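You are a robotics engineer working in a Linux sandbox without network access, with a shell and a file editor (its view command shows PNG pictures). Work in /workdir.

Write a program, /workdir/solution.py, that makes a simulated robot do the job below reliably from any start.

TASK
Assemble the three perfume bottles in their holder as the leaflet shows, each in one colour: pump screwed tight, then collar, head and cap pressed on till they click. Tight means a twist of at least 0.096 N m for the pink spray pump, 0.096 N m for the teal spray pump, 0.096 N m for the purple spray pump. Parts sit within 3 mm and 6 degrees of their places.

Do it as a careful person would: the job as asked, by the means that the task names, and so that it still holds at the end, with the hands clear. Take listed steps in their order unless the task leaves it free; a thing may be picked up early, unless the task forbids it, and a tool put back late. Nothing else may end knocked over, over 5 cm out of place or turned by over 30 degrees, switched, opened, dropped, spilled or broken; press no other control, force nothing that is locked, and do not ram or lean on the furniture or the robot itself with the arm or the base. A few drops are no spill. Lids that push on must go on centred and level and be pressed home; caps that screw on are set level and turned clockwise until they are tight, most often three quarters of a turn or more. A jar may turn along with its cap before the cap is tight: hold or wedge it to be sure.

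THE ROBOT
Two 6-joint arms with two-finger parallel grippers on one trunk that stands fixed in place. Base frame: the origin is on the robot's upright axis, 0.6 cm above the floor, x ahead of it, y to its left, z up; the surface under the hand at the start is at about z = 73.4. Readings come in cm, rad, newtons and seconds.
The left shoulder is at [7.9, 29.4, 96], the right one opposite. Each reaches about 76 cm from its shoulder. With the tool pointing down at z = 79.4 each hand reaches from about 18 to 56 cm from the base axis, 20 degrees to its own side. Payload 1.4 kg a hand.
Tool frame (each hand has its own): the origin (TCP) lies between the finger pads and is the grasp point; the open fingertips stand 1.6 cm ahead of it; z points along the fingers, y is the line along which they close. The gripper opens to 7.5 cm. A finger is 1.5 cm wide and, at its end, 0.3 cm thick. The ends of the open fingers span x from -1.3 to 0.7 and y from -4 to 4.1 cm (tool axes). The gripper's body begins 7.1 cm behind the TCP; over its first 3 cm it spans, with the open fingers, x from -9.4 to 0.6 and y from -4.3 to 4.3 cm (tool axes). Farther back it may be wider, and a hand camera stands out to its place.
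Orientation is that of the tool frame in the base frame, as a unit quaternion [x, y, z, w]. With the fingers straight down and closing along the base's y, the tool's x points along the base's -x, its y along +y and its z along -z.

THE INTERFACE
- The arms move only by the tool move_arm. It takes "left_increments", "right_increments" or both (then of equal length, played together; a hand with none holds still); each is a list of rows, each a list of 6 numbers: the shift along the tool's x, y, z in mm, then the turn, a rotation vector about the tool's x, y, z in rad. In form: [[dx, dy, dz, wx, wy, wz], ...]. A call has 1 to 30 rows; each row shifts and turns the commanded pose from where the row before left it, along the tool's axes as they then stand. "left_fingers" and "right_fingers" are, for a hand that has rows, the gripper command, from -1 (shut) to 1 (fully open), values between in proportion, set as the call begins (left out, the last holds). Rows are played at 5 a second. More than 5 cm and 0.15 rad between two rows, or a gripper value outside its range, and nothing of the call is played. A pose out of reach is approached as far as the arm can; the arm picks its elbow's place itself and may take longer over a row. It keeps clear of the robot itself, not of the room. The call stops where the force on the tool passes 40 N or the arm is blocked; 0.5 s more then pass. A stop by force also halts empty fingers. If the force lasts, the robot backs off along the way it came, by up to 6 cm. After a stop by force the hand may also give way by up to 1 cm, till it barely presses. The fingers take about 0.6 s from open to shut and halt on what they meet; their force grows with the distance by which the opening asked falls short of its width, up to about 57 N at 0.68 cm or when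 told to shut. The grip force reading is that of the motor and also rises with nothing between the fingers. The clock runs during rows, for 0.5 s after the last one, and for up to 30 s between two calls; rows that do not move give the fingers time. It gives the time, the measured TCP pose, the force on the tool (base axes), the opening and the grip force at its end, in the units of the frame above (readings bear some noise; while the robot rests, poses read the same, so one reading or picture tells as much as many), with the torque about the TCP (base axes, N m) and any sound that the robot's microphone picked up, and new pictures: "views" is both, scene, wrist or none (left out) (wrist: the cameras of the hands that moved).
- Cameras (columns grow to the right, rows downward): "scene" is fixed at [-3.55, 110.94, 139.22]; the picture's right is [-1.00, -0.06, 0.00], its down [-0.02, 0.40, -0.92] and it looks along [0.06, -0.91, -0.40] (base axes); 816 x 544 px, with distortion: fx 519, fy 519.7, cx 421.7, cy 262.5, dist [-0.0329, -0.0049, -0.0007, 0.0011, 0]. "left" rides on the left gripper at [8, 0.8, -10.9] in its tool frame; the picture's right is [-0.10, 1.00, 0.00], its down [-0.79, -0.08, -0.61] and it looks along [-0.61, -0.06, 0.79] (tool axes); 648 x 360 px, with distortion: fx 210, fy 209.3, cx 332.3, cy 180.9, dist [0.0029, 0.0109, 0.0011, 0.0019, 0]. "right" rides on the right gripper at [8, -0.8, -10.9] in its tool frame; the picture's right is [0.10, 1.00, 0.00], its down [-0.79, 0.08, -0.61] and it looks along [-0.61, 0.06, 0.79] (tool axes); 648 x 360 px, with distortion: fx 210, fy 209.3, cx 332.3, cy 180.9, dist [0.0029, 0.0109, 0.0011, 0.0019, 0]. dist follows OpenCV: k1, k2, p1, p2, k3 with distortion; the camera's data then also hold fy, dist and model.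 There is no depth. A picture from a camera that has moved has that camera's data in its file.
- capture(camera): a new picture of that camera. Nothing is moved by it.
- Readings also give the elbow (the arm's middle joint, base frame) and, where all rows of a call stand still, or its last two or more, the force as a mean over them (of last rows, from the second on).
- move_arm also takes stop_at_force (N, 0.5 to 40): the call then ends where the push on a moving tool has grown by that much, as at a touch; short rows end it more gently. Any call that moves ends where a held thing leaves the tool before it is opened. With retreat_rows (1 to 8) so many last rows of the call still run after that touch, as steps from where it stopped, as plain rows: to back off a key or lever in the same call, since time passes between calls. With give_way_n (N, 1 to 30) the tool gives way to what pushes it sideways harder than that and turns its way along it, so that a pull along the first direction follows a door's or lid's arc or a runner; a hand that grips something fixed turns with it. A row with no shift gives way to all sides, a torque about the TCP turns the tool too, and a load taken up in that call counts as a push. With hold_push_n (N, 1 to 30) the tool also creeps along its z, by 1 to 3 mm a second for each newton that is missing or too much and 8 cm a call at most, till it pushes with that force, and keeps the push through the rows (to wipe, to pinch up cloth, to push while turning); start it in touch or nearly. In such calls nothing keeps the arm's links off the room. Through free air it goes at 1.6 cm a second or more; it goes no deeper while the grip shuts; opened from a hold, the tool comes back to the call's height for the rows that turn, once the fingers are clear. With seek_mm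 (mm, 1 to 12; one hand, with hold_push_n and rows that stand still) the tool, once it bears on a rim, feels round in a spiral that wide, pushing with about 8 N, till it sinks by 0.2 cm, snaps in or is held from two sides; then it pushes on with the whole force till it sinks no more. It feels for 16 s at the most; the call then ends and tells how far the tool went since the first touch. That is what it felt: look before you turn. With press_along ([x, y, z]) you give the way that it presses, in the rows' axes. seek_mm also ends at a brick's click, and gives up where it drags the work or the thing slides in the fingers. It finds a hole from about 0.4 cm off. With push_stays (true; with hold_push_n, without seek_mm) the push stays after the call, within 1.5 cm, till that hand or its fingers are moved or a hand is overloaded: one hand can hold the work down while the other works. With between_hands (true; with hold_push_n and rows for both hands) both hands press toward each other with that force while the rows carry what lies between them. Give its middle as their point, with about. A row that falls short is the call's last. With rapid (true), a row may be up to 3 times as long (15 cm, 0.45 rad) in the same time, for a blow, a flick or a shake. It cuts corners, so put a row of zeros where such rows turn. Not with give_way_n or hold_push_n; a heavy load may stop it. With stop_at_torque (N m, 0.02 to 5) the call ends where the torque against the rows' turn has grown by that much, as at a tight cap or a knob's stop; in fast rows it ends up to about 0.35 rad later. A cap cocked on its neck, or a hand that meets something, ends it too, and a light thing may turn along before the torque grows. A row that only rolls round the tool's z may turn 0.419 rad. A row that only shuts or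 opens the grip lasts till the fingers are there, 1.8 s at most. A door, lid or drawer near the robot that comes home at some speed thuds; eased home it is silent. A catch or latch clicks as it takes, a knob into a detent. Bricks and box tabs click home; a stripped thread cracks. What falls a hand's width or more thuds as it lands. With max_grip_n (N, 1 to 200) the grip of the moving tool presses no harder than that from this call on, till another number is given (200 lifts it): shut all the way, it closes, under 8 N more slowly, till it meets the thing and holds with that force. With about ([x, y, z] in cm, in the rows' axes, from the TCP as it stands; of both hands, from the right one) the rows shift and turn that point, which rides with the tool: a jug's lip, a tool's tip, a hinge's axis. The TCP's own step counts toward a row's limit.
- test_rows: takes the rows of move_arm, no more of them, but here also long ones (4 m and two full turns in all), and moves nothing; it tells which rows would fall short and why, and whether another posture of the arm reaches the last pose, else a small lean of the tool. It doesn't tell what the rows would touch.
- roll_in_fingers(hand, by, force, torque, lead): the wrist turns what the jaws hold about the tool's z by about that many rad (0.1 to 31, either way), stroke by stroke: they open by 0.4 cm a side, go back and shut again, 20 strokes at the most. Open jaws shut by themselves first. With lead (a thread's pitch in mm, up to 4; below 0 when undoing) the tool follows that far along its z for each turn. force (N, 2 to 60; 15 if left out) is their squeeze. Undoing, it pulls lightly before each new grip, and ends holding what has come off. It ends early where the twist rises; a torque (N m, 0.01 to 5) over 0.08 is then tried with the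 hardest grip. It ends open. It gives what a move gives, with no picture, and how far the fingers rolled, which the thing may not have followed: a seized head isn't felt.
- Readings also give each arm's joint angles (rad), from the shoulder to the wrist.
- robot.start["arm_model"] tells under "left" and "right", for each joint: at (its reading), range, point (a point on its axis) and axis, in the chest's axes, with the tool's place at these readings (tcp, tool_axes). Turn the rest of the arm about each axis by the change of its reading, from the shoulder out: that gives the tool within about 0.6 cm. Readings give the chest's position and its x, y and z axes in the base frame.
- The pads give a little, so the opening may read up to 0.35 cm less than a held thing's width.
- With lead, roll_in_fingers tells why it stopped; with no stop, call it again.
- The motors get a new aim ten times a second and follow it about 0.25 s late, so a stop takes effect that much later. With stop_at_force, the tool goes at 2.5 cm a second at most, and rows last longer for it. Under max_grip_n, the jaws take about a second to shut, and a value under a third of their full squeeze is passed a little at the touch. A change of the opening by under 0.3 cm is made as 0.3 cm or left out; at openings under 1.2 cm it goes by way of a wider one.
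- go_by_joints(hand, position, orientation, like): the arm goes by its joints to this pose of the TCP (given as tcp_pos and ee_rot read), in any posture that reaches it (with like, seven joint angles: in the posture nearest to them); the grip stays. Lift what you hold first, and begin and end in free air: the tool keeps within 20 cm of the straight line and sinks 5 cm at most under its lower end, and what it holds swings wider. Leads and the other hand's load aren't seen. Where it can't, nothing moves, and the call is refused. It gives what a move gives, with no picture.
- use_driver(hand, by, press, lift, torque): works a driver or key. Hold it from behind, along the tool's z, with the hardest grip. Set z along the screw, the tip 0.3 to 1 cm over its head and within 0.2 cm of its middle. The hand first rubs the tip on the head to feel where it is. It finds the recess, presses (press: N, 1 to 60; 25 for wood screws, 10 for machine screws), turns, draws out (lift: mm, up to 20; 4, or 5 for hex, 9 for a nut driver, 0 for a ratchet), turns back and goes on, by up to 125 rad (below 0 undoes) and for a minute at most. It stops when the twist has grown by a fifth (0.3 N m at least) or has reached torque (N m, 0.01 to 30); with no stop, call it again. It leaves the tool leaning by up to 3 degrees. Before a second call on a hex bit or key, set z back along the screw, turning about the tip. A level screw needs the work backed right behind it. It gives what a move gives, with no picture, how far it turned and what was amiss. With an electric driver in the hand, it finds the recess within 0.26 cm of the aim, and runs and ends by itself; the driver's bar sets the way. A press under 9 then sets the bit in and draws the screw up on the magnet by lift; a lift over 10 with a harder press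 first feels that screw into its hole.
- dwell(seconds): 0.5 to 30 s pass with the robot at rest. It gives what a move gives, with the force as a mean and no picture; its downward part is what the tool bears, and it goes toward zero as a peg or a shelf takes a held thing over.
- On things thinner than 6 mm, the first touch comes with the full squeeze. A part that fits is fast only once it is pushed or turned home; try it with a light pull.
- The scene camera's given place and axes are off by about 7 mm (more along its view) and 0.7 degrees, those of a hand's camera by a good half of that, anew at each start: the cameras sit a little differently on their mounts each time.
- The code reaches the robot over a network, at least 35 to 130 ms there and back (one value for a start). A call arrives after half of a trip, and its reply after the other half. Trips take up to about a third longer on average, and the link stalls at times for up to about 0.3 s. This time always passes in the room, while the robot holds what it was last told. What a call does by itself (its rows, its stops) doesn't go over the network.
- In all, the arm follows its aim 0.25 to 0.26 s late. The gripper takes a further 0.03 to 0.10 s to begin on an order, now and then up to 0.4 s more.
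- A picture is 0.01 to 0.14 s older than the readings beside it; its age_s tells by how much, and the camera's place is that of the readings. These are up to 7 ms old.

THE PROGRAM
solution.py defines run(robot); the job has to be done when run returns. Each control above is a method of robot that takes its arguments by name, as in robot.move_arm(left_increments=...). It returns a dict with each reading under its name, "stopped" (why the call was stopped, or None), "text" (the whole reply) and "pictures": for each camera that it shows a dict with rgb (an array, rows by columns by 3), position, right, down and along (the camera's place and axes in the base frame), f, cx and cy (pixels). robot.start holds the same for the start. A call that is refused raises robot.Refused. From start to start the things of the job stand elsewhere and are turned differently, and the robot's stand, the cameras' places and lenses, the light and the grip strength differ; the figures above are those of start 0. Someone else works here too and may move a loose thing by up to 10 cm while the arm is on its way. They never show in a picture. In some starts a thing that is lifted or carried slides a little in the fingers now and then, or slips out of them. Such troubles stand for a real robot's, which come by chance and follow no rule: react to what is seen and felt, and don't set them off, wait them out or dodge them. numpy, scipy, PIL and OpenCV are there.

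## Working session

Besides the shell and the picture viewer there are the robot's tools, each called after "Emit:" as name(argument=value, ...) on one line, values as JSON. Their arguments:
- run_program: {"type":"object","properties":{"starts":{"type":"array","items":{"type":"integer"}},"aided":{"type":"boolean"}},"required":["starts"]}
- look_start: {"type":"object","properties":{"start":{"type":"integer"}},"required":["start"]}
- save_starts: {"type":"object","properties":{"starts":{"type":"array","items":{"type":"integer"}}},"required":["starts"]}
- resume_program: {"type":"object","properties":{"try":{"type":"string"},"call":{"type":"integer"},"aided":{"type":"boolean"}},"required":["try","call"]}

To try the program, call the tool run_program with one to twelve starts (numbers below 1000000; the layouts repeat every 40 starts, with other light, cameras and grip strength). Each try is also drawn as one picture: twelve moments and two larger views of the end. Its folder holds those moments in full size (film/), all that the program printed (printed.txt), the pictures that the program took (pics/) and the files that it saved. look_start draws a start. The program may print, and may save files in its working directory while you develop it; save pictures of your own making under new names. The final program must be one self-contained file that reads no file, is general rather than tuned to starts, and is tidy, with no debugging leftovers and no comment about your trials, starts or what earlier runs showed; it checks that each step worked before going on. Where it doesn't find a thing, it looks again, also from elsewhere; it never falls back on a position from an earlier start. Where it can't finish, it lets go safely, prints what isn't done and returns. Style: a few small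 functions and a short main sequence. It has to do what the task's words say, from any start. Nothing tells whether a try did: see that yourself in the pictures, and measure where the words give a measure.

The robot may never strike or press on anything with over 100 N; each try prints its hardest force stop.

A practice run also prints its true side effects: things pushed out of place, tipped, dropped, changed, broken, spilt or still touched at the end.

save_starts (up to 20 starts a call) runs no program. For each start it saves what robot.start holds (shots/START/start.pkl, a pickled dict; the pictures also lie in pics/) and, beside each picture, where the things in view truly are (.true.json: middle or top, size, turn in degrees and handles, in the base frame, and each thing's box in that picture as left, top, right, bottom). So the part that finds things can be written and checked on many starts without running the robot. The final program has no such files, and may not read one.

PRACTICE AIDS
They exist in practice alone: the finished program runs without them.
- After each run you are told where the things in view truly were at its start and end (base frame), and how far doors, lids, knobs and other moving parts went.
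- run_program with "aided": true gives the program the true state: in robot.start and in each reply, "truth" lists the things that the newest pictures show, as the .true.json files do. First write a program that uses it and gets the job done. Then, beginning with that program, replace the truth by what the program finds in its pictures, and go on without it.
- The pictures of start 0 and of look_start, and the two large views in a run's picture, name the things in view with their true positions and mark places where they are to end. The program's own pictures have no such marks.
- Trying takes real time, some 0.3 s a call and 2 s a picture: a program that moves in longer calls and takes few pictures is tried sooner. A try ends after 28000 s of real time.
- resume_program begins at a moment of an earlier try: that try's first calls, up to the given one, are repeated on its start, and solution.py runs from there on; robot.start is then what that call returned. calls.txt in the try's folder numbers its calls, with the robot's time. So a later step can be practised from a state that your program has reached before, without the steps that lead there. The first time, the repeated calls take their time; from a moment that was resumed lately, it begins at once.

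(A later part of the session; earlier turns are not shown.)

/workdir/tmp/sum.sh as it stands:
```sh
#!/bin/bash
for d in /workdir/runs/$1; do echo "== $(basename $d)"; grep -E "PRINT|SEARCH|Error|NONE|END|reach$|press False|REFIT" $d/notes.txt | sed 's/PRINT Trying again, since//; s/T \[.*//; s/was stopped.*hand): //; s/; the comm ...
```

Emit:
run_program(starts=[2,21,29,36,37,38,39,4], aided=true)

```text
start 2: the program ran to its end; ended at 2016 s after 1561 calls; force stops 0; side effects: none; picture: runs/033_start2/film.png
truly, at the start (base frame, cm): pink perfume bottle middle [22.6, 12.3, 77.3], turned -91.0 degrees; teal perfume bottle middle [28.0, 37.2, 77.3], turned 146.0 degrees; purple perfume bottle middle [41.5, 36.4, 77.3], turned -109.0 degrees; pink spray pump middle [27.8, -4.5, 75.2], turned 5.0 degrees; pink bottle collar middle [19.5, -4.2, 75.0], turned 81.0 degrees; pink spray head middle [30.9, 29.3, 74.8], turned 42.0 degrees; pink bottle cap middle [39.2, 17.6, 76.0], turned -38.0 degrees; teal spray pump middle [24.1, -13.1, 75.2], turned -94.0 degrees; teal bottle collar middle [28.6, 6.4, 75.0], turned 91.0 degrees; teal spray head middle [22.4, 20.9, 74.8], turned -130.0 degrees; teal bottle cap middle [43.3, 7.0, 76.0], turned -157.0 degrees; purple spray pump middle [22.7, -26.8, 75.2], turned -49.0 degrees; purple bottle collar middle [43.0, -16.1, 75.0], turned 101.0 degrees; purple spray head middle [38.1, 25.5, 74.8], turned -20.0 degrees; purple bottle cap middle [43.0, 1.4, 76.0], turned -9.0 degrees; perfume bottles leaflet middle [62.0, -6.1, 87.4], turned -96.0 degrees
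truly, at the end (base frame, cm): pink perfume bottle middle [36.7, 9.4, 77.9], turned -94.0 degrees; teal perfume bottle middle [36.2, 0.9, 77.9], turned 87.0 degrees; purple perfume bottle middle [35.9, -7.6, 77.9], turned -94.0 degrees; pink bottle collar middle [36.7, 9.4, 80.8], turned -54.0 degrees; pink bottle cap middle [36.7, 9.4, 82.1], turned -47.0 degrees; teal bottle collar middle [36.2, 0.9, 80.8], turned 92.0 degrees; teal bottle cap middle [36.2, 0.9, 82.1], turned 177.0 degrees; purple spray pump middle [35.9, -7.6, 79.1], turned -171.0 degrees; purple bottle collar middle [35.9, -7.6, 80.8], turned 123.0 degrees; purple spray head middle [35.9, -7.6, 82.5], turned -66.0 degrees; purple bottle cap middle [35.9, -7.6, 82.1], turned -8.0 degrees; pink gift box lid flap middle [35.4, 45.4, 74.3], turned to 0.0 degrees (shut 90.0, open 0.0); pink gift box right lid wing middle [26.1, 54.0, 74.3], turned to 0.0 degrees (shut 90.0, open 0.0); pink gift box lid middle [35.8, 53.8, 74.3], turned to -0.0 degrees (shut 90.0, open 0.0); pink gift box left lid wing middle [45.5, 53.0, 74.3], turned to 0.0 degrees (shut 90.0, open 0.0); pink gift box right back ear middle [25.4, 63.4, 74.3], turned to 0.0 degrees (shut 90.0, open 0.0)
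truly, parts that move: pink gift box lid flap turns from 90 (shut) to 0 (open) degrees: 0 at the start, 0 to 0 on the way, 0 at the end; pink gift box right lid wing turns from 90 (shut) to 0 (open) degrees: 0 at the start, 0 to 0 on the way, 0 at the end; pink gift box lid turns from 90 (shut) to 0 (open) degrees: -0 at the start, -0 to -0 on the way, -0 at the end; pink gift box left lid wing turns from 90 (shut) to 0 (open) degrees: 0 at the start, 0 to 0 on the way, 0 at the end; pink gift box right back ear turns from 90 (shut) to 0 (open) degrees: 0 at the start, 0 to 0 on the way, 0 at the end

start 21: the program ran to its end; ended at 1798 s after 1478 calls; force stops 0; side effects: none; picture: runs/033_start21/film.png
truly, at the start (base frame, cm): pink perfume bottle middle [60.7, 12.6, 76.2], turned 12.0 degrees; teal perfume bottle middle [49.9, 31.8, 76.2], turned -46.0 degrees; purple perfume bottle middle [34.0, 28.4, 76.2], turned -34.0 degrees; pink spray pump middle [61.0, -3.6, 74.1], turned 49.0 degrees; pink bottle collar middle [61.4, -19.6, 73.9], turned -28.0 degrees; pink spray head middle [37.3, 0.9, 73.7], turned -174.0 degrees; pink bottle cap middle [27.9, 34.6, 74.9], turned 156.0 degrees; teal spray pump middle [34.6, 20.5, 74.1], turned 118.0 degrees; teal bottle collar middle [44.1, 6.6, 73.9], turned -71.0 degrees; teal spray head middle [60.2, 19.5, 73.7], turned -161.0 degrees; teal bottle cap middle [52.9, 39.9, 74.9], turned 75.0 degrees; purple spray pump middle [33.2, -8.0, 74.1], turned 105.0 degrees; purple bottle collar middle [44.8, -15.8, 73.9], turned -142.0 degrees; purple spray head middle [46.9, 39.6, 73.7], turned 43.0 degrees; purple bottle cap middle [34.1, 11.7, 74.9], turned -14.0 degrees; pink gift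 box lid flap middle [40.3, 52.6, 73.2], turned to 0.0 degrees (shut 90.0, open 0.0)
truly, at the end (base frame, cm): pink perfume bottle middle [47.9, 17.3, 76.8], turned -83.0 degrees; teal perfume bottle middle [49.0, 9.0, 76.8], turned -84.0 degrees; purple perfume bottle middle [50.1, 0.4, 76.8], turned -83.0 degrees; pink bottle cap middle [47.9, 17.3, 81.0], turned 95.0 degrees; teal bottle cap middle [49.0, 9.0, 81.0], turned 29.0 degrees; purple bottle collar middle [50.1, 0.4, 79.7], turned 159.0 degrees; purple bottle cap middle [50.1, 0.4, 81.0], turned -15.0 degrees; pink gift box lid flap middle [40.3, 52.6, 73.2], turned to 0.0 degrees (shut 90.0, open 0.0); pink gift box right lid wing middle [29.6, 59.4, 73.2], turned to 0.0 degrees (shut 90.0, open 0.0); pink gift box lid middle [39.2, 61.0, 73.2], turned to -0.0 degrees (shut 90.0, open 0.0); pink gift box right back ear middle [27.3, 68.6, 73.2], turned to 0.0 degrees (shut 90.0, open 0.0); pink blusher middle [51.0, -57.4, 73.5], turned -83.0 degrees; pink gift box left lid wing middle [48.9, 61.9, 73.2], turned to 0.0 degrees (shut 90.0, open 0.0); pink gift box back wall middle [38.1, 69.8, 73.2], turned to -0.0 degrees (shut 90.0, open 0.0); brown bronzer middle [58.9, -56.3, 73.5], turned -83.0 degrees; pink gift box right side middle [26.1, 77.7, 73.2], turned to -0.0 degrees (shut 90.0, open 0.0)
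truly, parts that move: pink gift box lid flap turns from 90 (shut) to 0 (open) degrees: 0 at the start, 0 to 0 on the way, 0 at the end; pink gift box right lid wing turns from 90 (shut) to 0 (open) degrees: 0 at the start, 0 to 0 on the way, 0 at the end; pink gift box left lid wing turns from 90 (shut) to 0 (open) degrees: 0 at the start, 0 to 0 on the way, 0 at the end; pink gift box lid turns from 90 (shut) to 0 (open) degrees: -0 at the start, -0 to -0 on the way, -0 at the end; pink gift box right back ear turns from 90 (shut) to 0 (open) degrees: 0 at the start, 0 to 0 on the way, 0 at the end; pink gift box back wall turns from 90 (shut) to 0 (open) degrees: -0 at the start, -0 to -0 on the way, -0 at the end; pink gift box right side turns from 90 (shut) to 0 (open) degrees: -0 at the start, -0 to -0 on the way, -0 at the end

start 29: the program ran to its end; ended at 1900 s after 1479 calls; force stops 0; side effects: none; picture: runs/033_start29/film.png
truly, at the start (base frame, cm): pink perfume bottle middle [37.2, 23.6, 77.0], turned -147.0 degrees; teal perfume bottle middle [35.6, 10.9, 77.0], turned 154.0 degrees; purple perfume bottle middle [28.0, 1.6, 77.0], turned -26.0 degrees; pink spray pump middle [26.2, 10.0, 74.9], turned -77.0 degrees; pink bottle collar middle [32.0, -5.9, 74.7], turned -90.0 degrees; pink spray head middle [45.2, 16.0, 74.5], turned 44.0 degrees; pink bottle cap middle [30.1, 20.3, 75.7], turned -65.0 degrees; teal spray pump middle [24.1, -14.3, 74.9], turned -180.0 degrees; teal bottle collar middle [52.2, -20.7, 74.7], turned 134.0 degrees; teal spray head middle [51.5, -4.4, 74.5], turned 172.0 degrees; teal bottle cap middle [50.3, 5.9, 75.7], turned -170.0 degrees; purple spray pump middle [43.2, -30.8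, 74.9], turned -10.0 degrees; purple bottle collar middle [52.6, -13.1, 74.7], turned -166.0 degrees; purple spray head middle [42.7, 19.9, 74.5], turned -71.0 degrees; purple bottle cap middle [34.7, 3.7, 75.7], turned 65.0 degrees; pink gift box lid flap middle [44.2, 41.5, 74.0], turned to 0.0 degrees (shut 90.0, open 0.0)
truly, at the end (base frame, cm): pink perfume bottle middle [42.5, 5.5, 77.6], turned -99.0 degrees; teal perfume bottle middle [41.4, -2.9, 77.6], turned 82.0 degrees; purple perfume bottle middle [40.3, -11.4, 77.6], turned -99.0 degrees; pink bottle collar middle [42.5, 5.5, 80.5], turned -68.0 degrees; pink bottle cap middle [42.5, 5.5, 81.8], turned -81.0 degrees; teal bottle collar middle [41.4, -2.9, 80.5], turned 173.0 degrees; teal bottle cap middle [41.4, -2.9, 81.8], turned 170.0 degrees; purple spray pump middle [40.3, -11.4, 78.8], turned 141.0 degrees; purple bottle collar middle [40.3, -11.4, 80.5], turned -159.0 degrees; purple spray head middle [40.3, -11.4, 82.2], turned -109.0 degrees; purple bottle cap middle [40.3, -11.4, 81.8], turned 12.0 degrees; pink gift box right lid wing middle [35.6, 50.8, 74.0], turned to 0.0 degrees (shut 90.0, open 0.0); pink gift box lid flap middle [44.2, 41.5, 74.0], turned to 0.0 degrees (shut 90.0, open 0.0); pink gift box lid middle [45.3, 49.8, 74.0], turned to -0.0 degrees (shut 90.0, open 0.0); pink gift box right back ear middle [35.7, 60.3, 74.0], turned to 0.0 degrees (shut 90.0, open 0.0); pink gift box back wall middle [46.5, 58.7, 74.0], turned to -0.0 degrees (shut 90.0, open 0.0)
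truly, parts that move: pink gift box lid flap turns from 90 (shut) to 0 (open) degrees: 0 at the start, 0 to 0 on the way, 0 at the end; pink gift box right lid wing turns from 90 (shut) to 0 (open) degrees: 0 at the start, 0 to 0 on the way, 0 at the end; pink gift box lid turns from 90 (shut) to 0 (open) degrees: -0 at the start, -0 to -0 on the way, -0 at the end; pink gift box right back ear turns from 90 (shut) to 0 (open) degrees: 0 at the start, 0 to 0 on the way, 0 at the end; pink gift box back wall turns from 90 (shut) to 0 (open) degrees: -0 at the start, -0 to -0 on the way, -0 at the end

start 36: the program ran to its end; ended at 1791 s after 1414 calls; force stops 0; side effects: none; picture: runs/033_start36/film.png
truly, at the start (base frame, cm): pink perfume bottle middle [41.8, 9.7, 76.7], turned -30.0 degrees; teal perfume bottle middle [49.3, -29.7, 76.7], turned -2.0 degrees; purple perfume bottle middle [40.5, -0.2, 76.7], turned -160.0 degrees; pink spray pump middle [51.4, -21.6, 74.7], turned -86.0 degrees; pink bottle collar middle [33.5, -25.8, 74.5], turned -58.0 degrees; pink spray head middle [43.1, -31.1, 74.3], turned -77.0 degrees; pink bottle cap middle [32.8, 12.1, 75.4], turned 125.0 degrees; teal spray pump middle [31.2, -10.1, 74.7], turned -135.0 degrees; teal bottle collar middle [23.0, -16.7, 74.5], turned -38.0 degrees; teal spray head middle [29.5, -16.6, 74.3], turned -144.0 degrees; teal bottle cap middle [29.4, -1.9, 75.4], turned -157.0 degrees; purple spray pump middle [50.1, 2.9, 74.7], turned 78.0 degrees; purple bottle collar middle [29.9, -39.1, 74.5], turned 50.0 degrees; purple spray head middle [44.2, 15.6, 74.3], turned 30.0 degrees; purple bottle cap middle [46.9, -12.6, 75.4], turned -66.0 degrees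; pink gift box right lid wing middle [33.4, 38.1, 73.8], turned to 0.0 degrees (shut 90.0, open 0.0)
truly, at the end (base frame, cm): pink perfume bottle middle [42.0, -6.9, 77.3], turned -97.0 degrees; teal perfume bottle middle [41.2, -15.3, 77.3], turned 83.0 degrees; purple perfume bottle middle [40.5, -23.8, 77.3], turned 84.0 degrees; pink bottle collar middle [42.0, -6.9, 80.3], turned -29.0 degrees; pink bottle cap middle [42.0, -6.9, 81.5], turned 98.0 degrees; teal bottle collar middle [41.2, -15.3, 80.3], turned -97.0 degrees; teal bottle cap middle [41.2, -15.3, 81.5], turned 169.0 degrees; purple spray pump middle [40.5, -23.8, 78.5], turned 120.0 degrees; purple bottle collar middle [40.5, -23.8, 80.3], turned 115.0 degrees; purple bottle cap middle [40.5, -23.8, 81.5], turned -52.0 degrees; pink gift box right lid wing middle [33.4, 38.1, 73.8], turned to 0.0 degrees (shut 90.0, open 0.0); pink gift box right back ear middle [33.1, 47.6, 73.8], turned to 0.0 degrees (shut 90.0, open 0.0); pink gift box right side middle [34.0, 56.8, 73.8], turned to -0.0 degrees (shut 90.0, open 0.0); pink gift box lid middle [43.1, 37.5, 73.8], turned to -0.0 degrees (shut 90.0, open 0.0); pink gift box back wall middle [44.0, 46.4, 73.8], turned to -0.0 degrees (shut 90.0, open 0.0); pink gift box lid flap middle [42.4, 29.1, 73.8], turned to 0.0 degrees (shut 90.0, open 0.0)
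truly, parts that move: pink gift box right lid wing turns from 90 (shut) to 0 (open) degrees: 0 at the start, 0 to 0 on the way, 0 at the end; pink gift box lid flap turns from 90 (shut) to 0 (open) degrees: 0 at the start, 0 to 0 on the way, 0 at the end; pink gift box right back ear turns from 90 (shut) to 0 (open) degrees: 0 at the start, 0 to 0 on the way, 0 at the end; pink gift box lid turns from 90 (shut) to 0 (open) degrees: -0 at the start, -0 to -0 on the way, -0 at the end; pink gift box right side turns from 90 (shut) to 0 (open) degrees: -0 at the start, -0 to -0 on the way, -0 at the end; pink gift box back wall turns from 90 (shut) to 0 (open) degrees: -0 at the start, -0 to -0 on the way, -0 at the end; pink gift box left lid wing turns from 90 (shut) to 0 (open) degrees: 0 at the start, 0 to 0 on the way, 0 at the end

start 37: the program ran to its end; ended at 2088 s after 1610 calls; force stops 0; side effects: none; picture: runs/033_start37/film.png
truly, at the start (base frame, cm): pink perfume bottle middle [25.2, 13.2, 76.4], turned 129.0 degrees; teal perfume bottle middle [31.9, 27.4, 76.4], turned -35.0 degrees; purple perfume bottle middle [26.2, 1.4, 76.4], turned -160.0 degrees; pink spray pump middle [38.4, -30.4, 74.4], turned -125.0 degrees; pink bottle collar middle [46.7, -30.5, 74.2], turned 14.0 degrees; pink spray head middle [31.5, -9.8, 74.0], turned 49.0 degrees; pink bottle cap middle [32.6, 11.4, 75.1], turned -29.0 degrees; teal spray pump middle [28.1, -16.1, 74.4], turned 130.0 degrees; teal bottle collar middle [27.6, -24.1, 74.2], turned -127.0 degrees; teal spray head middle [54.9, 14.2, 74.0], turned 166.0 degrees; teal bottle cap middle [50.8, 28.8, 75.1], turned 147.0 degrees; purple spray pump middle [53.7, -8.5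, 74.4], turned 45.0 degrees; purple bottle collar middle [42.5, -18.3, 74.2], turned -168.0 degrees; purple spray head middle [35.3, 19.3, 74.0], turned -114.0 degrees; purple bottle cap middle [44.8, 19.0, 75.1], turned -135.0 degrees; pink gift box right lid wing middle [23.9, 47.2, 73.5], turned to 0.0 degrees (shut 90.0, open 0.0)
truly, at the end (base frame, cm): pink perfume bottle middle [40.9, 4.6, 77.0], turned 94.0 degrees; teal perfume bottle middle [41.8, -3.8, 77.0], turned -83.0 degrees; purple perfume bottle middle [42.6, -12.3, 77.0], turned -85.0 degrees; pink bottle cap middle [40.9, 4.6, 81.2], turned -35.0 degrees; teal bottle collar middle [41.8, -3.8, 80.0], turned 52.0 degrees; teal bottle cap middle [41.8, -3.8, 81.2], turned 104.0 degrees; purple bottle collar middle [42.6, -12.3, 80.0], turned 122.0 degrees; purple bottle cap middle [42.6, -12.3, 81.2], turned -161.0 degrees; pink gift box right lid wing middle [23.9, 47.2, 73.5], turned to 0.0 degrees (shut 90.0, open 0.0); pink gift box lid flap middle [34.4, 40.1, 73.5], turned to 0.0 degrees (shut 90.0, open 0.0); pink gift box lid middle [33.6, 48.5, 73.5], turned to -0.0 degrees (shut 90.0, open 0.0); pink gift box right back ear middle [21.8, 56.4, 73.5], turned to 0.0 degrees (shut 90.0, open 0.0); pink gift box back wall middle [32.7, 57.3, 73.5], turned to -0.0 degrees (shut 90.0, open 0.0); pink gift box left lid wing middle [43.3, 49.1, 73.5], turned to 0.0 degrees (shut 90.0, open 0.0); pink gift box left back ear middle [43.5, 58.6, 73.5], turned to 0.0 degrees (shut 90.0, open 0.0); pink gift box right side middle [20.9, 65.6, 73.5], turned to -0.0 degrees (shut 90.0, open 0.0)
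truly, parts that move: pink gift box right lid wing turns from 90 (shut) to 0 (open) degrees: 0 at the start, 0 to 0 on the way, 0 at the end; pink gift box lid flap turns from 90 (shut) to 0 (open) degrees: 0 at the start, 0 to 0 on the way, 0 at the end; pink gift box lid turns from 90 (shut) to 0 (open) degrees: -0 at the start, -0 to -0 on the way, -0 at the end; pink gift box right back ear turns from 90 (shut) to 0 (open) degrees: 0 at the start, 0 to 0 on the way, 0 at the end; pink gift box back wall turns from 90 (shut) to 0 (open) degrees: -0 at the start, -0 to -0 on the way, -0 at the end; pink gift box left lid wing turns from 90 (shut) to 0 (open) degrees: 0 at the start, 0 to 0 on the way, 0 at the end; pink gift box left back ear turns from 90 (shut) to 0 (open) degrees: 0 at the start, 0 to 0 on the way, 0 at the end; pink gift box right side turns from 90 (shut) to 0 (open) degrees: -0 at the start, -0 to -0 on the way, -0 at the end

start 38: the program ran to its end; ended at 1839 s after 1389 calls; force stops 0; side effects: none; picture: runs/033_start38/film.png
truly, at the start (base frame, cm): pink perfume bottle middle [48.4, 36.3, 77.3], turned 140.0 degrees; teal perfume bottle middle [44.2, 45.0, 77.3], turned -2.0 degrees; purple perfume bottle middle [51.2, 22.9, 77.3], turned -53.0 degrees; pink spray pump middle [36.8, 22.1, 75.2], turned 79.0 degrees; pink bottle collar middle [54.2, 7.2, 75.0], turned 99.0 degrees; pink spray head middle [54.7, 11.4, 74.8], turned -169.0 degrees; pink bottle cap middle [24.9, 47.1, 76.0], turned 169.0 degrees; teal spray pump middle [37.3, -20.0, 75.2], turned 172.0 degrees; teal spray head middle [58.0, -2.5, 74.8], turned -72.0 degrees; teal bottle cap middle [27.8, 16.9, 76.0], turned 92.0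 degrees; purple spray pump middle [39.7, 11.2, 75.2], turned -111.0 degrees; purple bottle collar middle [39.7, -1.1, 75.0], turned -125.0 degrees; purple spray head middle [34.7, -3.2, 74.8], turned -123.0 degrees; purple bottle cap middle [32.1, 6.7, 76.0], turned 129.0 degrees; pink blusher middle [52.4, -52.7, 74.6], turned -79.0 degrees; pink gift box lid flap middle [35.2, 56.4, 74.3], turned to 0.0 degrees (shut 90.0, open 0.0)
truly, at the end (base frame, cm): pink perfume bottle middle [44.8, 21.7, 77.9], turned 100.0 degrees; teal perfume bottle middle [46.4, 13.3, 77.9], turned -80.0 degrees; purple perfume bottle middle [48.0, 5.0, 77.9], turned -80.0 degrees; pink bottle cap middle [44.8, 21.7, 82.1], turned 159.0 degrees; teal bottle cap middle [46.4, 13.3, 82.1], turned 118.0 degrees; purple bottle collar middle [48.0, 5.0, 80.8], turned -101.0 degrees; purple bottle cap middle [48.0, 5.0, 82.1], turned 133.0 degrees; pink gift box lid flap middle [35.2, 56.4, 74.3], turned to 0.0 degrees (shut 90.0, open 0.0); pink gift box right lid wing middle [24.1, 62.5, 74.3], turned to 0.0 degrees (shut 90.0, open 0.0); pink gift box lid middle [33.6, 64.7, 74.3], turned to -0.0 degrees (shut 90.0, open 0.0); pink blusher middle [52.4, -52.7, 74.6], turned -79.0 degrees; pink gift box left lid wing middle [43.2, 66.2, 74.3], turned to 0.0 degrees (shut 90.0, open 0.0); pink gift box right back ear middle [21.2, 71.5, 74.3], turned to 0.0 degrees (shut 90.0, open 0.0); pink gift box back wall middle [31.9, 73.4, 74.3], turned to -0.0 degrees (shut 90.0, open 0.0); brown bronzer middle [60.3, -51.2, 74.6], turned -79.0 degrees; pink gift box left back ear middle [42.6, 75.6, 74.3], turned to 0.0 degrees (shut 90.0, open 0.0)
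truly, parts that move: pink gift box lid flap turns from 90 (shut) to 0 (open) degrees: 0 at the start, 0 to 0 on the way, 0 at the end; pink gift box right lid wing turns from 90 (shut) to 0 (open) degrees: 0 at the start, 0 to 0 on the way, 0 at the end; pink gift box left lid wing turns from 90 (shut) to 0 (open) degrees: 0 at the start, 0 to 0 on the way, 0 at the end; pink gift box lid turns from 90 (shut) to 0 (open) degrees: -0 at the start, -0 to -0 on the way, -0 at the end; pink gift box right back ear turns from 90 (shut) to 0 (open) degrees: 0 at the start, 0 to 0 on the way, 0 at the end; pink gift box back wall turns from 90 (shut) to 0 (open) degrees: -0 at the start, -0 to -0 on the way, -0 at the end; pink gift box left back ear turns from 90 (shut) to 0 (open) degrees: 0 at the start, 0 to 0 on the way, 0 at the end

start 39: the program ran to its end; ended at 1982 s after 1663 calls; force stops 0; side effects: none; picture: runs/033_start39/film.png
truly, at the start (base frame, cm): pink perfume bottle middle [42.7, -12.9, 76.8], turned 147.0 degrees; teal perfume bottle middle [43.7, 8.8, 76.8], turned -117.0 degrees; purple perfume bottle middle [33.8, 6.7, 76.8], turned -132.0 degrees; pink spray pump middle [63.5, -40.6, 74.8], turned 79.0 degrees; pink bottle collar middle [30.9, -37.9, 74.6], turned -129.0 degrees; pink spray head middle [32.3, -24.6, 74.4], turned -33.0 degrees; pink bottle cap middle [35.1, -0.5, 75.5], turned 114.0 degrees; teal spray pump middle [56.2, -5.2, 74.8], turned -20.0 degrees; teal bottle collar middle [43.2, -21.5, 74.6], turned -155.0 degrees; teal spray head middle [60.4, -14.3, 74.4], turned -107.0 degrees; teal bottle cap middle [57.8, 13.3, 75.5], turned -70.0 degrees; purple spray pump middle [53.7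, -35.7, 74.8], turned 2.0 degrees; purple bottle collar middle [32.9, -18.2, 74.6], turned -175.0 degrees; purple spray head middle [59.9, -7.7, 74.4], turned 178.0 degrees; purple bottle cap middle [67.2, 19.0, 75.5], turned 84.0 degrees; pink gift box lid flap middle [47.8, 35.5, 73.9], turned to 0.0 degrees (shut 90.0, open 0.0)
truly, at the end (base frame, cm): pink perfume bottle middle [49.4, -0.5, 77.4], turned -92.0 degrees; teal perfume bottle middle [49.1, -8.9, 77.4], turned -92.0 degrees; purple perfume bottle middle [48.8, -17.5, 77.4], turned -92.0 degrees; pink bottle collar middle [49.4, -0.5, 80.4], turned -66.0 degrees; pink bottle cap middle [49.4, -0.5, 81.7], turned 96.0 degrees; teal bottle collar middle [49.1, -8.9, 80.4], turned -140.0 degrees; teal bottle cap middle [49.1, -8.9, 81.7], turned -98.0 degrees; purple bottle collar middle [48.8, -17.5, 80.4], turned 177.0 degrees; purple bottle cap middle [48.8, -17.5, 81.7], turned 44.0 degrees; pink gift box right lid wing middle [38.4, 44.0, 73.9], turned to 0.0 degrees (shut 90.0, open 0.0); pink gift box right back ear middle [37.6, 53.4, 73.9], turned to 0.0 degrees (shut 90.0, open 0.0); pink gift box lid middle [48.2, 43.9, 73.9], turned to -0.0 degrees (shut 90.0, open 0.0); pink gift box lid flap middle [47.8, 35.5, 73.9], turned to 0.0 degrees (shut 90.0, open 0.0); pink gift box right side middle [38.0, 62.6, 73.9], turned to -0.0 degrees (shut 90.0, open 0.0); pink gift box back wall middle [48.5, 52.8, 73.9], turned to -0.0 degrees (shut 90.0, open 0.0); pink gift box middle [48.9, 62.2, 73.9], turned 178.0 degrees
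truly, parts that move: pink gift box lid flap turns from 90 (shut) to 0 (open) degrees: 0 at the start, 0 to 0 on the way, 0 at the end; pink gift box right lid wing turns from 90 (shut) to 0 (open) degrees: 0 at the start, 0 to 0 on the way, 0 at the end; pink gift box right back ear turns from 90 (shut) to 0 (open) degrees: 0 at the start, 0 to 0 on the way, 0 at the end; pink gift box lid turns from 90 (shut) to 0 (open) degrees: -0 at the start, -0 to -0 on the way, -0 at the end; pink gift box right side turns from 90 (shut) to 0 (open) degrees: -0 at the start, -0 to -0 on the way, -0 at the end; pink gift box left lid wing turns from 90 (shut) to 0 (open) degrees: 0 at the start, 0 to 0 on the way, 0 at the end; pink gift box left back ear turns from 90 (shut) to 0 (open) degrees: 0 at the start, 0 to 0 on the way, 0 at the end; pink gift box back wall turns from 90 (shut) to 0 (open) degrees: -0 at the start, -0 to -0 on the way, -0 at the end

start 4: the program ran to its end; ended at 1752 s after 1262 calls; force stops 0; side effects: none; picture: runs/033_start4/film.png
truly, at the start (base frame, cm): pink perfume bottle middle [28.4, 5.9, 78.0], turned 49.0 degrees; teal perfume bottle middle [48.6, 33.5, 78.0], turned 108.0 degrees; purple perfume bottle middle [39.3, 15.1, 78.0], turned -77.0 degrees; pink spray pump middle [43.0, 2.7, 76.0], turned 89.0 degrees; pink spray head middle [53.5, -22.8, 75.6], turned 19.0 degrees; pink bottle cap middle [44.7, 24.2, 76.7], turned -120.0 degrees; teal spray pump middle [43.5, -8.4, 76.0], turned -141.0 degrees; teal bottle collar middle [68.7, -22.4, 75.8], turned 16.0 degrees; teal spray head middle [46.1, 19.0, 75.6], turned 73.0 degrees; teal bottle cap middle [58.1, -7.3, 76.7], turned -81.0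 degrees; purple spray pump middle [60.4, -20.5, 76.0], turned 159.0 degrees; purple spray head middle [67.1, 4.6, 75.6], turned 176.0 degrees; purple bottle cap middle [19.7, 10.3, 76.7], turned 138.0 degrees; pink gift box lid flap middle [21.0, 31.6, 75.1], turned to 0.0 degrees (shut 90.0, open 0.0); pink gift box lid middle [14.9, 37.3, 75.1], turned to -0.0 degrees (shut 90.0, open 0.0); pink gift box left lid wing middle [21.7, 44.2, 75.1], turned to 0.0 degrees (shut 90.0, open 0.0)
truly, at the end (base frame, cm): pink perfume bottle middle [49.3, 9.1, 78.6], turned 137.0 degrees; teal perfume bottle middle [55.4, 3.4, 78.6], turned -43.0 degrees; purple perfume bottle middle [61.6, -2.5, 78.6], turned -45.0 degrees; pink spray pump middle [49.3, 9.1, 79.8], turned -138.0 degrees; pink bottle collar middle [78.9, -11.0, 75.8], turned -69.0 degrees; pink spray head middle [53.5, -22.8, 75.6], turned 19.0 degrees; pink bottle cap middle [44.7, 24.2, 76.7], turned -120.0 degrees; teal spray pump middle [55.4, 3.4, 79.8], turned -162.0 degrees; teal bottle collar middle [55.4, 3.4, 81.6], turned 39.0 degrees; teal spray head middle [55.5, 3.4, 83.2], turned 44.0 degrees; teal bottle cap middle [55.4, 3.4, 82.8], turned -75.0 degrees; purple spray pump middle [61.6, -2.5, 79.8], turned 84.0 degrees; purple bottle collar middle [66.9, -6.0, 75.8], turned -40.0 degrees; purple spray head middle [67.1, 4.6, 75.6], turned 176.0 degrees; pink gift box left back ear middle [15.7, 51.5, 75.1], turned to 0.0 degrees (shut 90.0, open 0.0); pink gift box back wall middle [8.4, 43.4, 75.1], turned to -0.0 degrees (shut 90.0, open 0.0)
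truly, parts that move: pink gift box lid flap turns from 90 (shut) to 0 (open) degrees: 0 at the start, 0 to 0 on the way, 0 at the end; pink gift box lid turns from 90 (shut) to 0 (open) degrees: -0 at the start, -0 to -0 on the way, -0 at the end; pink gift box left lid wing turns from 90 (shut) to 0 (open) degrees: 0 at the start, 0 to 0 on the way, 0 at the end; pink gift box left back ear turns from 90 (shut) to 0 (open) degrees: 0 at the start, 0 to 0 on the way, 0 at the end; pink gift box back wall turns from 90 (shut) to 0 (open) degrees: -0 at the start, -0 to -0 on the way, -0 at the end; pink gift box right back ear turns from 90 (shut) to 0 (open) degrees: 0 at the start, 0 to 0 on the way, 0 at the end; pink gift box right lid wing turns from 90 (shut) to 0 (open) degrees: 0 at the start, 0 to 0 on the way, 0 at the end; pink gift box left side turns from 90 (shut) to 0 (open) degrees: -0 at the start, -0 to -0 on the way, -0 at the end
```

```bash
cd /workdir && tmp/sum.sh '033_*' 25; for d in runs/033_*; do tail -n 2 $d/notes.txt; done
```

```text
== 033_start2
[161]  the teal bottle isn't where it was.
[161] SEARCH teal bottle
[361]   REFIT pink pump [0.24 0.97] [-0.09 -0.56 -0.31  0.12  0.    0.  ]
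[367]  the pink pump has shifted in the jaws.
== 033_start21
== 033_start29
[481]   REFIT teal pump [0. 1.] [ 0.02  0.02 -0.16  0.   -0.    0.  ]
== 033_start36
[102]  the pink bottle isn't where it was.
[102] SEARCH pink bottle
== 033_start37
[176]   REFIT purple bottle [0.19 0.48] [ 0.13  0.19  0.2   0.01 -0.04 -0.04]
[187]   REFIT purple bottle [0. 1.] [ 0.47 -1.45  0.04  0.03  0.02 -0.01]
[188]  the right arm the held thing left the tool
[190] SEARCH purple bottle
== 033_start38
[1303]  the purple cap isn't where it was.
[1305] SEARCH purple cap
== 033_start39
[1028] SEARCH teal collar
[1278]   press False 21 1.29 
[1387]   press False 21 1.29 
== 033_start4
[41] SEARCH pink collar
[45]   plan pink collar NONE
[45]  there is no room for the jaws.
[45]   plan pink collar NONE
[45]  there is no room for the jaws.
[45]   plan pink collar NONE
[45]  there is no room for the jaws.
[45]   plan purple collar NONE
[45]  there is no room for the jaws.
[45]   plan purple collar NONE
[45]  there is no room for the jaws.
[45]   plan purple collar NONE
[45]  there is no room for the jaws.
[45]   plan purple collar NONE
[45]  there is no room for the jaws.
[447]  the teal pump isn't where it was.
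[449] SEARCH teal pump
[548]  something is in the right hand's way.
[552]   REFIT purple pump [0.   0.85] [-0.41 -1.32 -0.05 -0.    0.    0.02]
[1030]   plan pink collar NONE
[1030]  there is no room for the jaws.
[1030]   plan pink collar NONE
[1030]  there is no room for the jaws.
[1030]   plan pink collar NONE
[1030]  there is no room for the jaws.
[1561] PRINT All three bottles are assembled.
[1561] END cpu 123
[1478] PRINT All three bottles are assembled.
[1478] END cpu 99
[1479] PRINT All three bottles are assembled.
[1479] END cpu 108
[1414] PRINT All three bottles are assembled.
[1414] END cpu 117
[1610] PRINT All three bottles are assembled.
[1610] END cpu 131
[1389] PRINT All three bottles are assembled.
[1389] END cpu 97
[1663] PRINT All three bottles are assembled.
[1663] END cpu 113
[1262] PRINT Not done: pink collar, purple collar, pink head, purple head, pink cap, purple cap
[1262] END cpu 118
```

View /workdir/runs/033_start4/film.png

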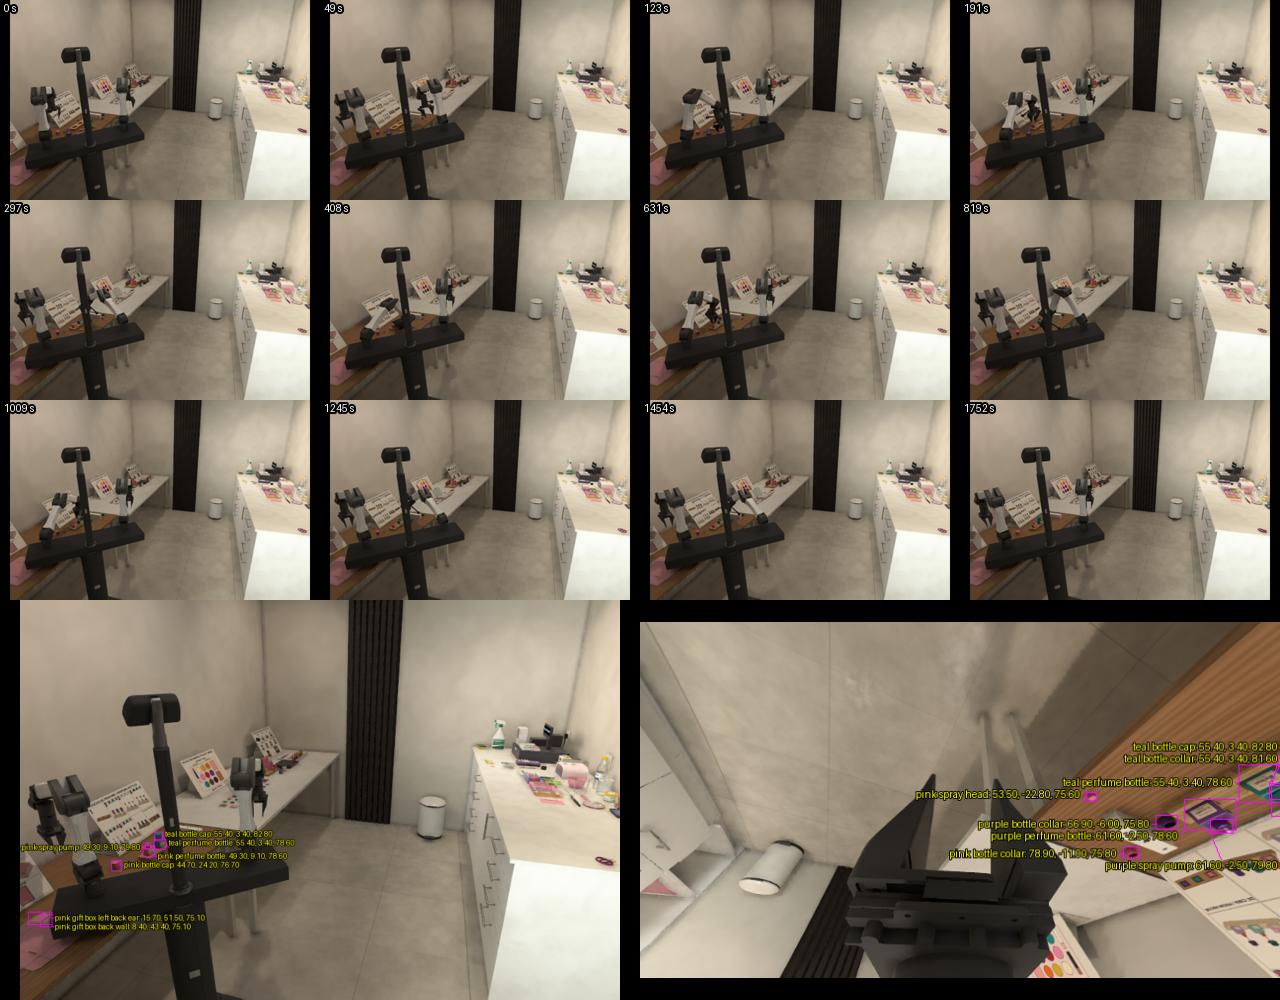

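```bash
cd /workdir && awk -F'[][]' '$2>=335 && $2<=420' runs/033_start2/notes.txt | cut -c1-170; echo; awk -F'[][]' '$2>=985 && $2<=1075' runs/033_start39/notes.txt | cut -c1-170; echo;  awk -F'[][]' '$2>=160 && $2<=230' runs/033_start37/notes.txt | cut -c1-170; echo; awk -F'[][]' '$2>=525 && $2<=600' runs/033_start4/notes.txt | cut -c1-170
```

```text
[340] ADVANCE pink pump [26.26  0.05  1.  ] up 0.00 cpu 61
[340]   plan pink pump 5.5 left seat lean 42 rel -48 w 2.06
[361]   REFIT pink pump [0.24 0.97] [-0.09 -0.56 -0.31  0.12  0.    0.  ]
[363]   picked 1.98 26.1 [-0.17 -0.02  0.54 -0.    0.13  0.  ]
[365]   low {'pink pump': (0.0, 0)}
[367]   low {'pink pump': (0.0, 0)}
[367] PRINT Trying again, since the pink pump has shifted in the jaws.
[369]   low {'pink pump': (0.0, 0)}
[392]   lower 0.4 -0.3 -1.1 T [12.4  6.3] top 2.4 yaw 28.0 tilt 98 btilt 0
[399] ADVANCE pink pump [49.31 17.08  1.05] up 0.00 cpu 67
[399]   plan pink pump 5.2 left seat lean -30 rel 60 w 2.06
[417]   picked 2.01 21.4 [-0.08 -0.03  0.06  0.01 -0.   -0.01]

[1016]   lower 1.0 0.2 -0.6 T [0.  0.1] top 7.1 yaw -66.0 tilt 0 btilt 0
[1021]   ! {'heard': 'snap'} 
[1022]   press True 21 2.58 T [0. 0.] top 7.0 yaw -66.0 tilt 0 btilt 0
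[1028] SEARCH teal collar
[1032]   found teal collar 0.83 [ 39.17 -16.85   0.82] 1.0
[1032] ADVANCE teal collar [ 39.34 -17.03   0.83] up 1.00 cpu 85
[1032]   plan teal collar 6.9 right seat lean 12 rel 12 w 2.8
[1047]   picked 2.58 26.7 [-0.05  0.02  0.08  0.   -0.01  0.01]

[164]   lower 1.1 -1.4 -0.5 T [41.8, -3.9, 77.1] tilt 2
[171] ADVANCE purple bottle [25.93  3.03  3.1 ] up 1.00 cpu 39
[171]   plan purple bottle 6.7 right seat lean 6 rel 6 w 4.16
[176]   REFIT purple bottle [0.19 0.48] [ 0.13  0.19  0.2   0.01 -0.04 -0.04]
[187]   REFIT purple bottle [0. 1.] [ 0.47 -1.45  0.04  0.03  0.02 -0.01]
[188]   ! {'stopped': 'stopped in row 5 (right hand): the held thing left the tool; the commanded pose is now the measured one', 'stopped in row 5 (right hand)': 'the hel
[188] PRINT Trying again, since the right arm was stopped: stopped in row 5 (right hand): the held thing left the tool; the commanded pose is now the measured one.
[190] SEARCH purple bottle
[196]   found purple bottle 0.47 [20.21 -0.93  2.08] 0.0
[196] ADVANCE purple bottle [20.15 -0.89  2.08] up 0.00 cpu 42
[196]   plan purple bottle 5.3 right [22.41 -9.65  2.08] lean -18 rel -108 w 3.36
[211]   picked 3.38 24.4 [-0.12  0.   -0.21 -0.   -0.01  0.  ]

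[531] ADVANCE purple pump [ 59.05 -19.98   1.04] up -0.01 cpu 60
[531]   plan purple pump 6.3 right [33.09 -0.14  1.18] lean 24 rel -66 w 2.06
[548] PRINT Trying again, since something is in the right hand's way.
[550] ADVANCE purple pump [ 59.11 -19.98   1.04] up -0.00 cpu 64
[550]   plan purple pump 4.9 right [33.11 -0.13  1.18] lean 30 rel -60 w 2.06
[552]   REFIT purple pump [0.   0.85] [-0.41 -1.32 -0.05 -0.    0.    0.02]
[570]   picked 1.99 22.0 [ 0.08  0.02 -0.08  0.01  0.   -0.  ]
[594]   lower -0.1 0.3 -2.1 T [-28.1   2.9] top 1.8 yaw -44.0 tilt 88 btilt 0
```

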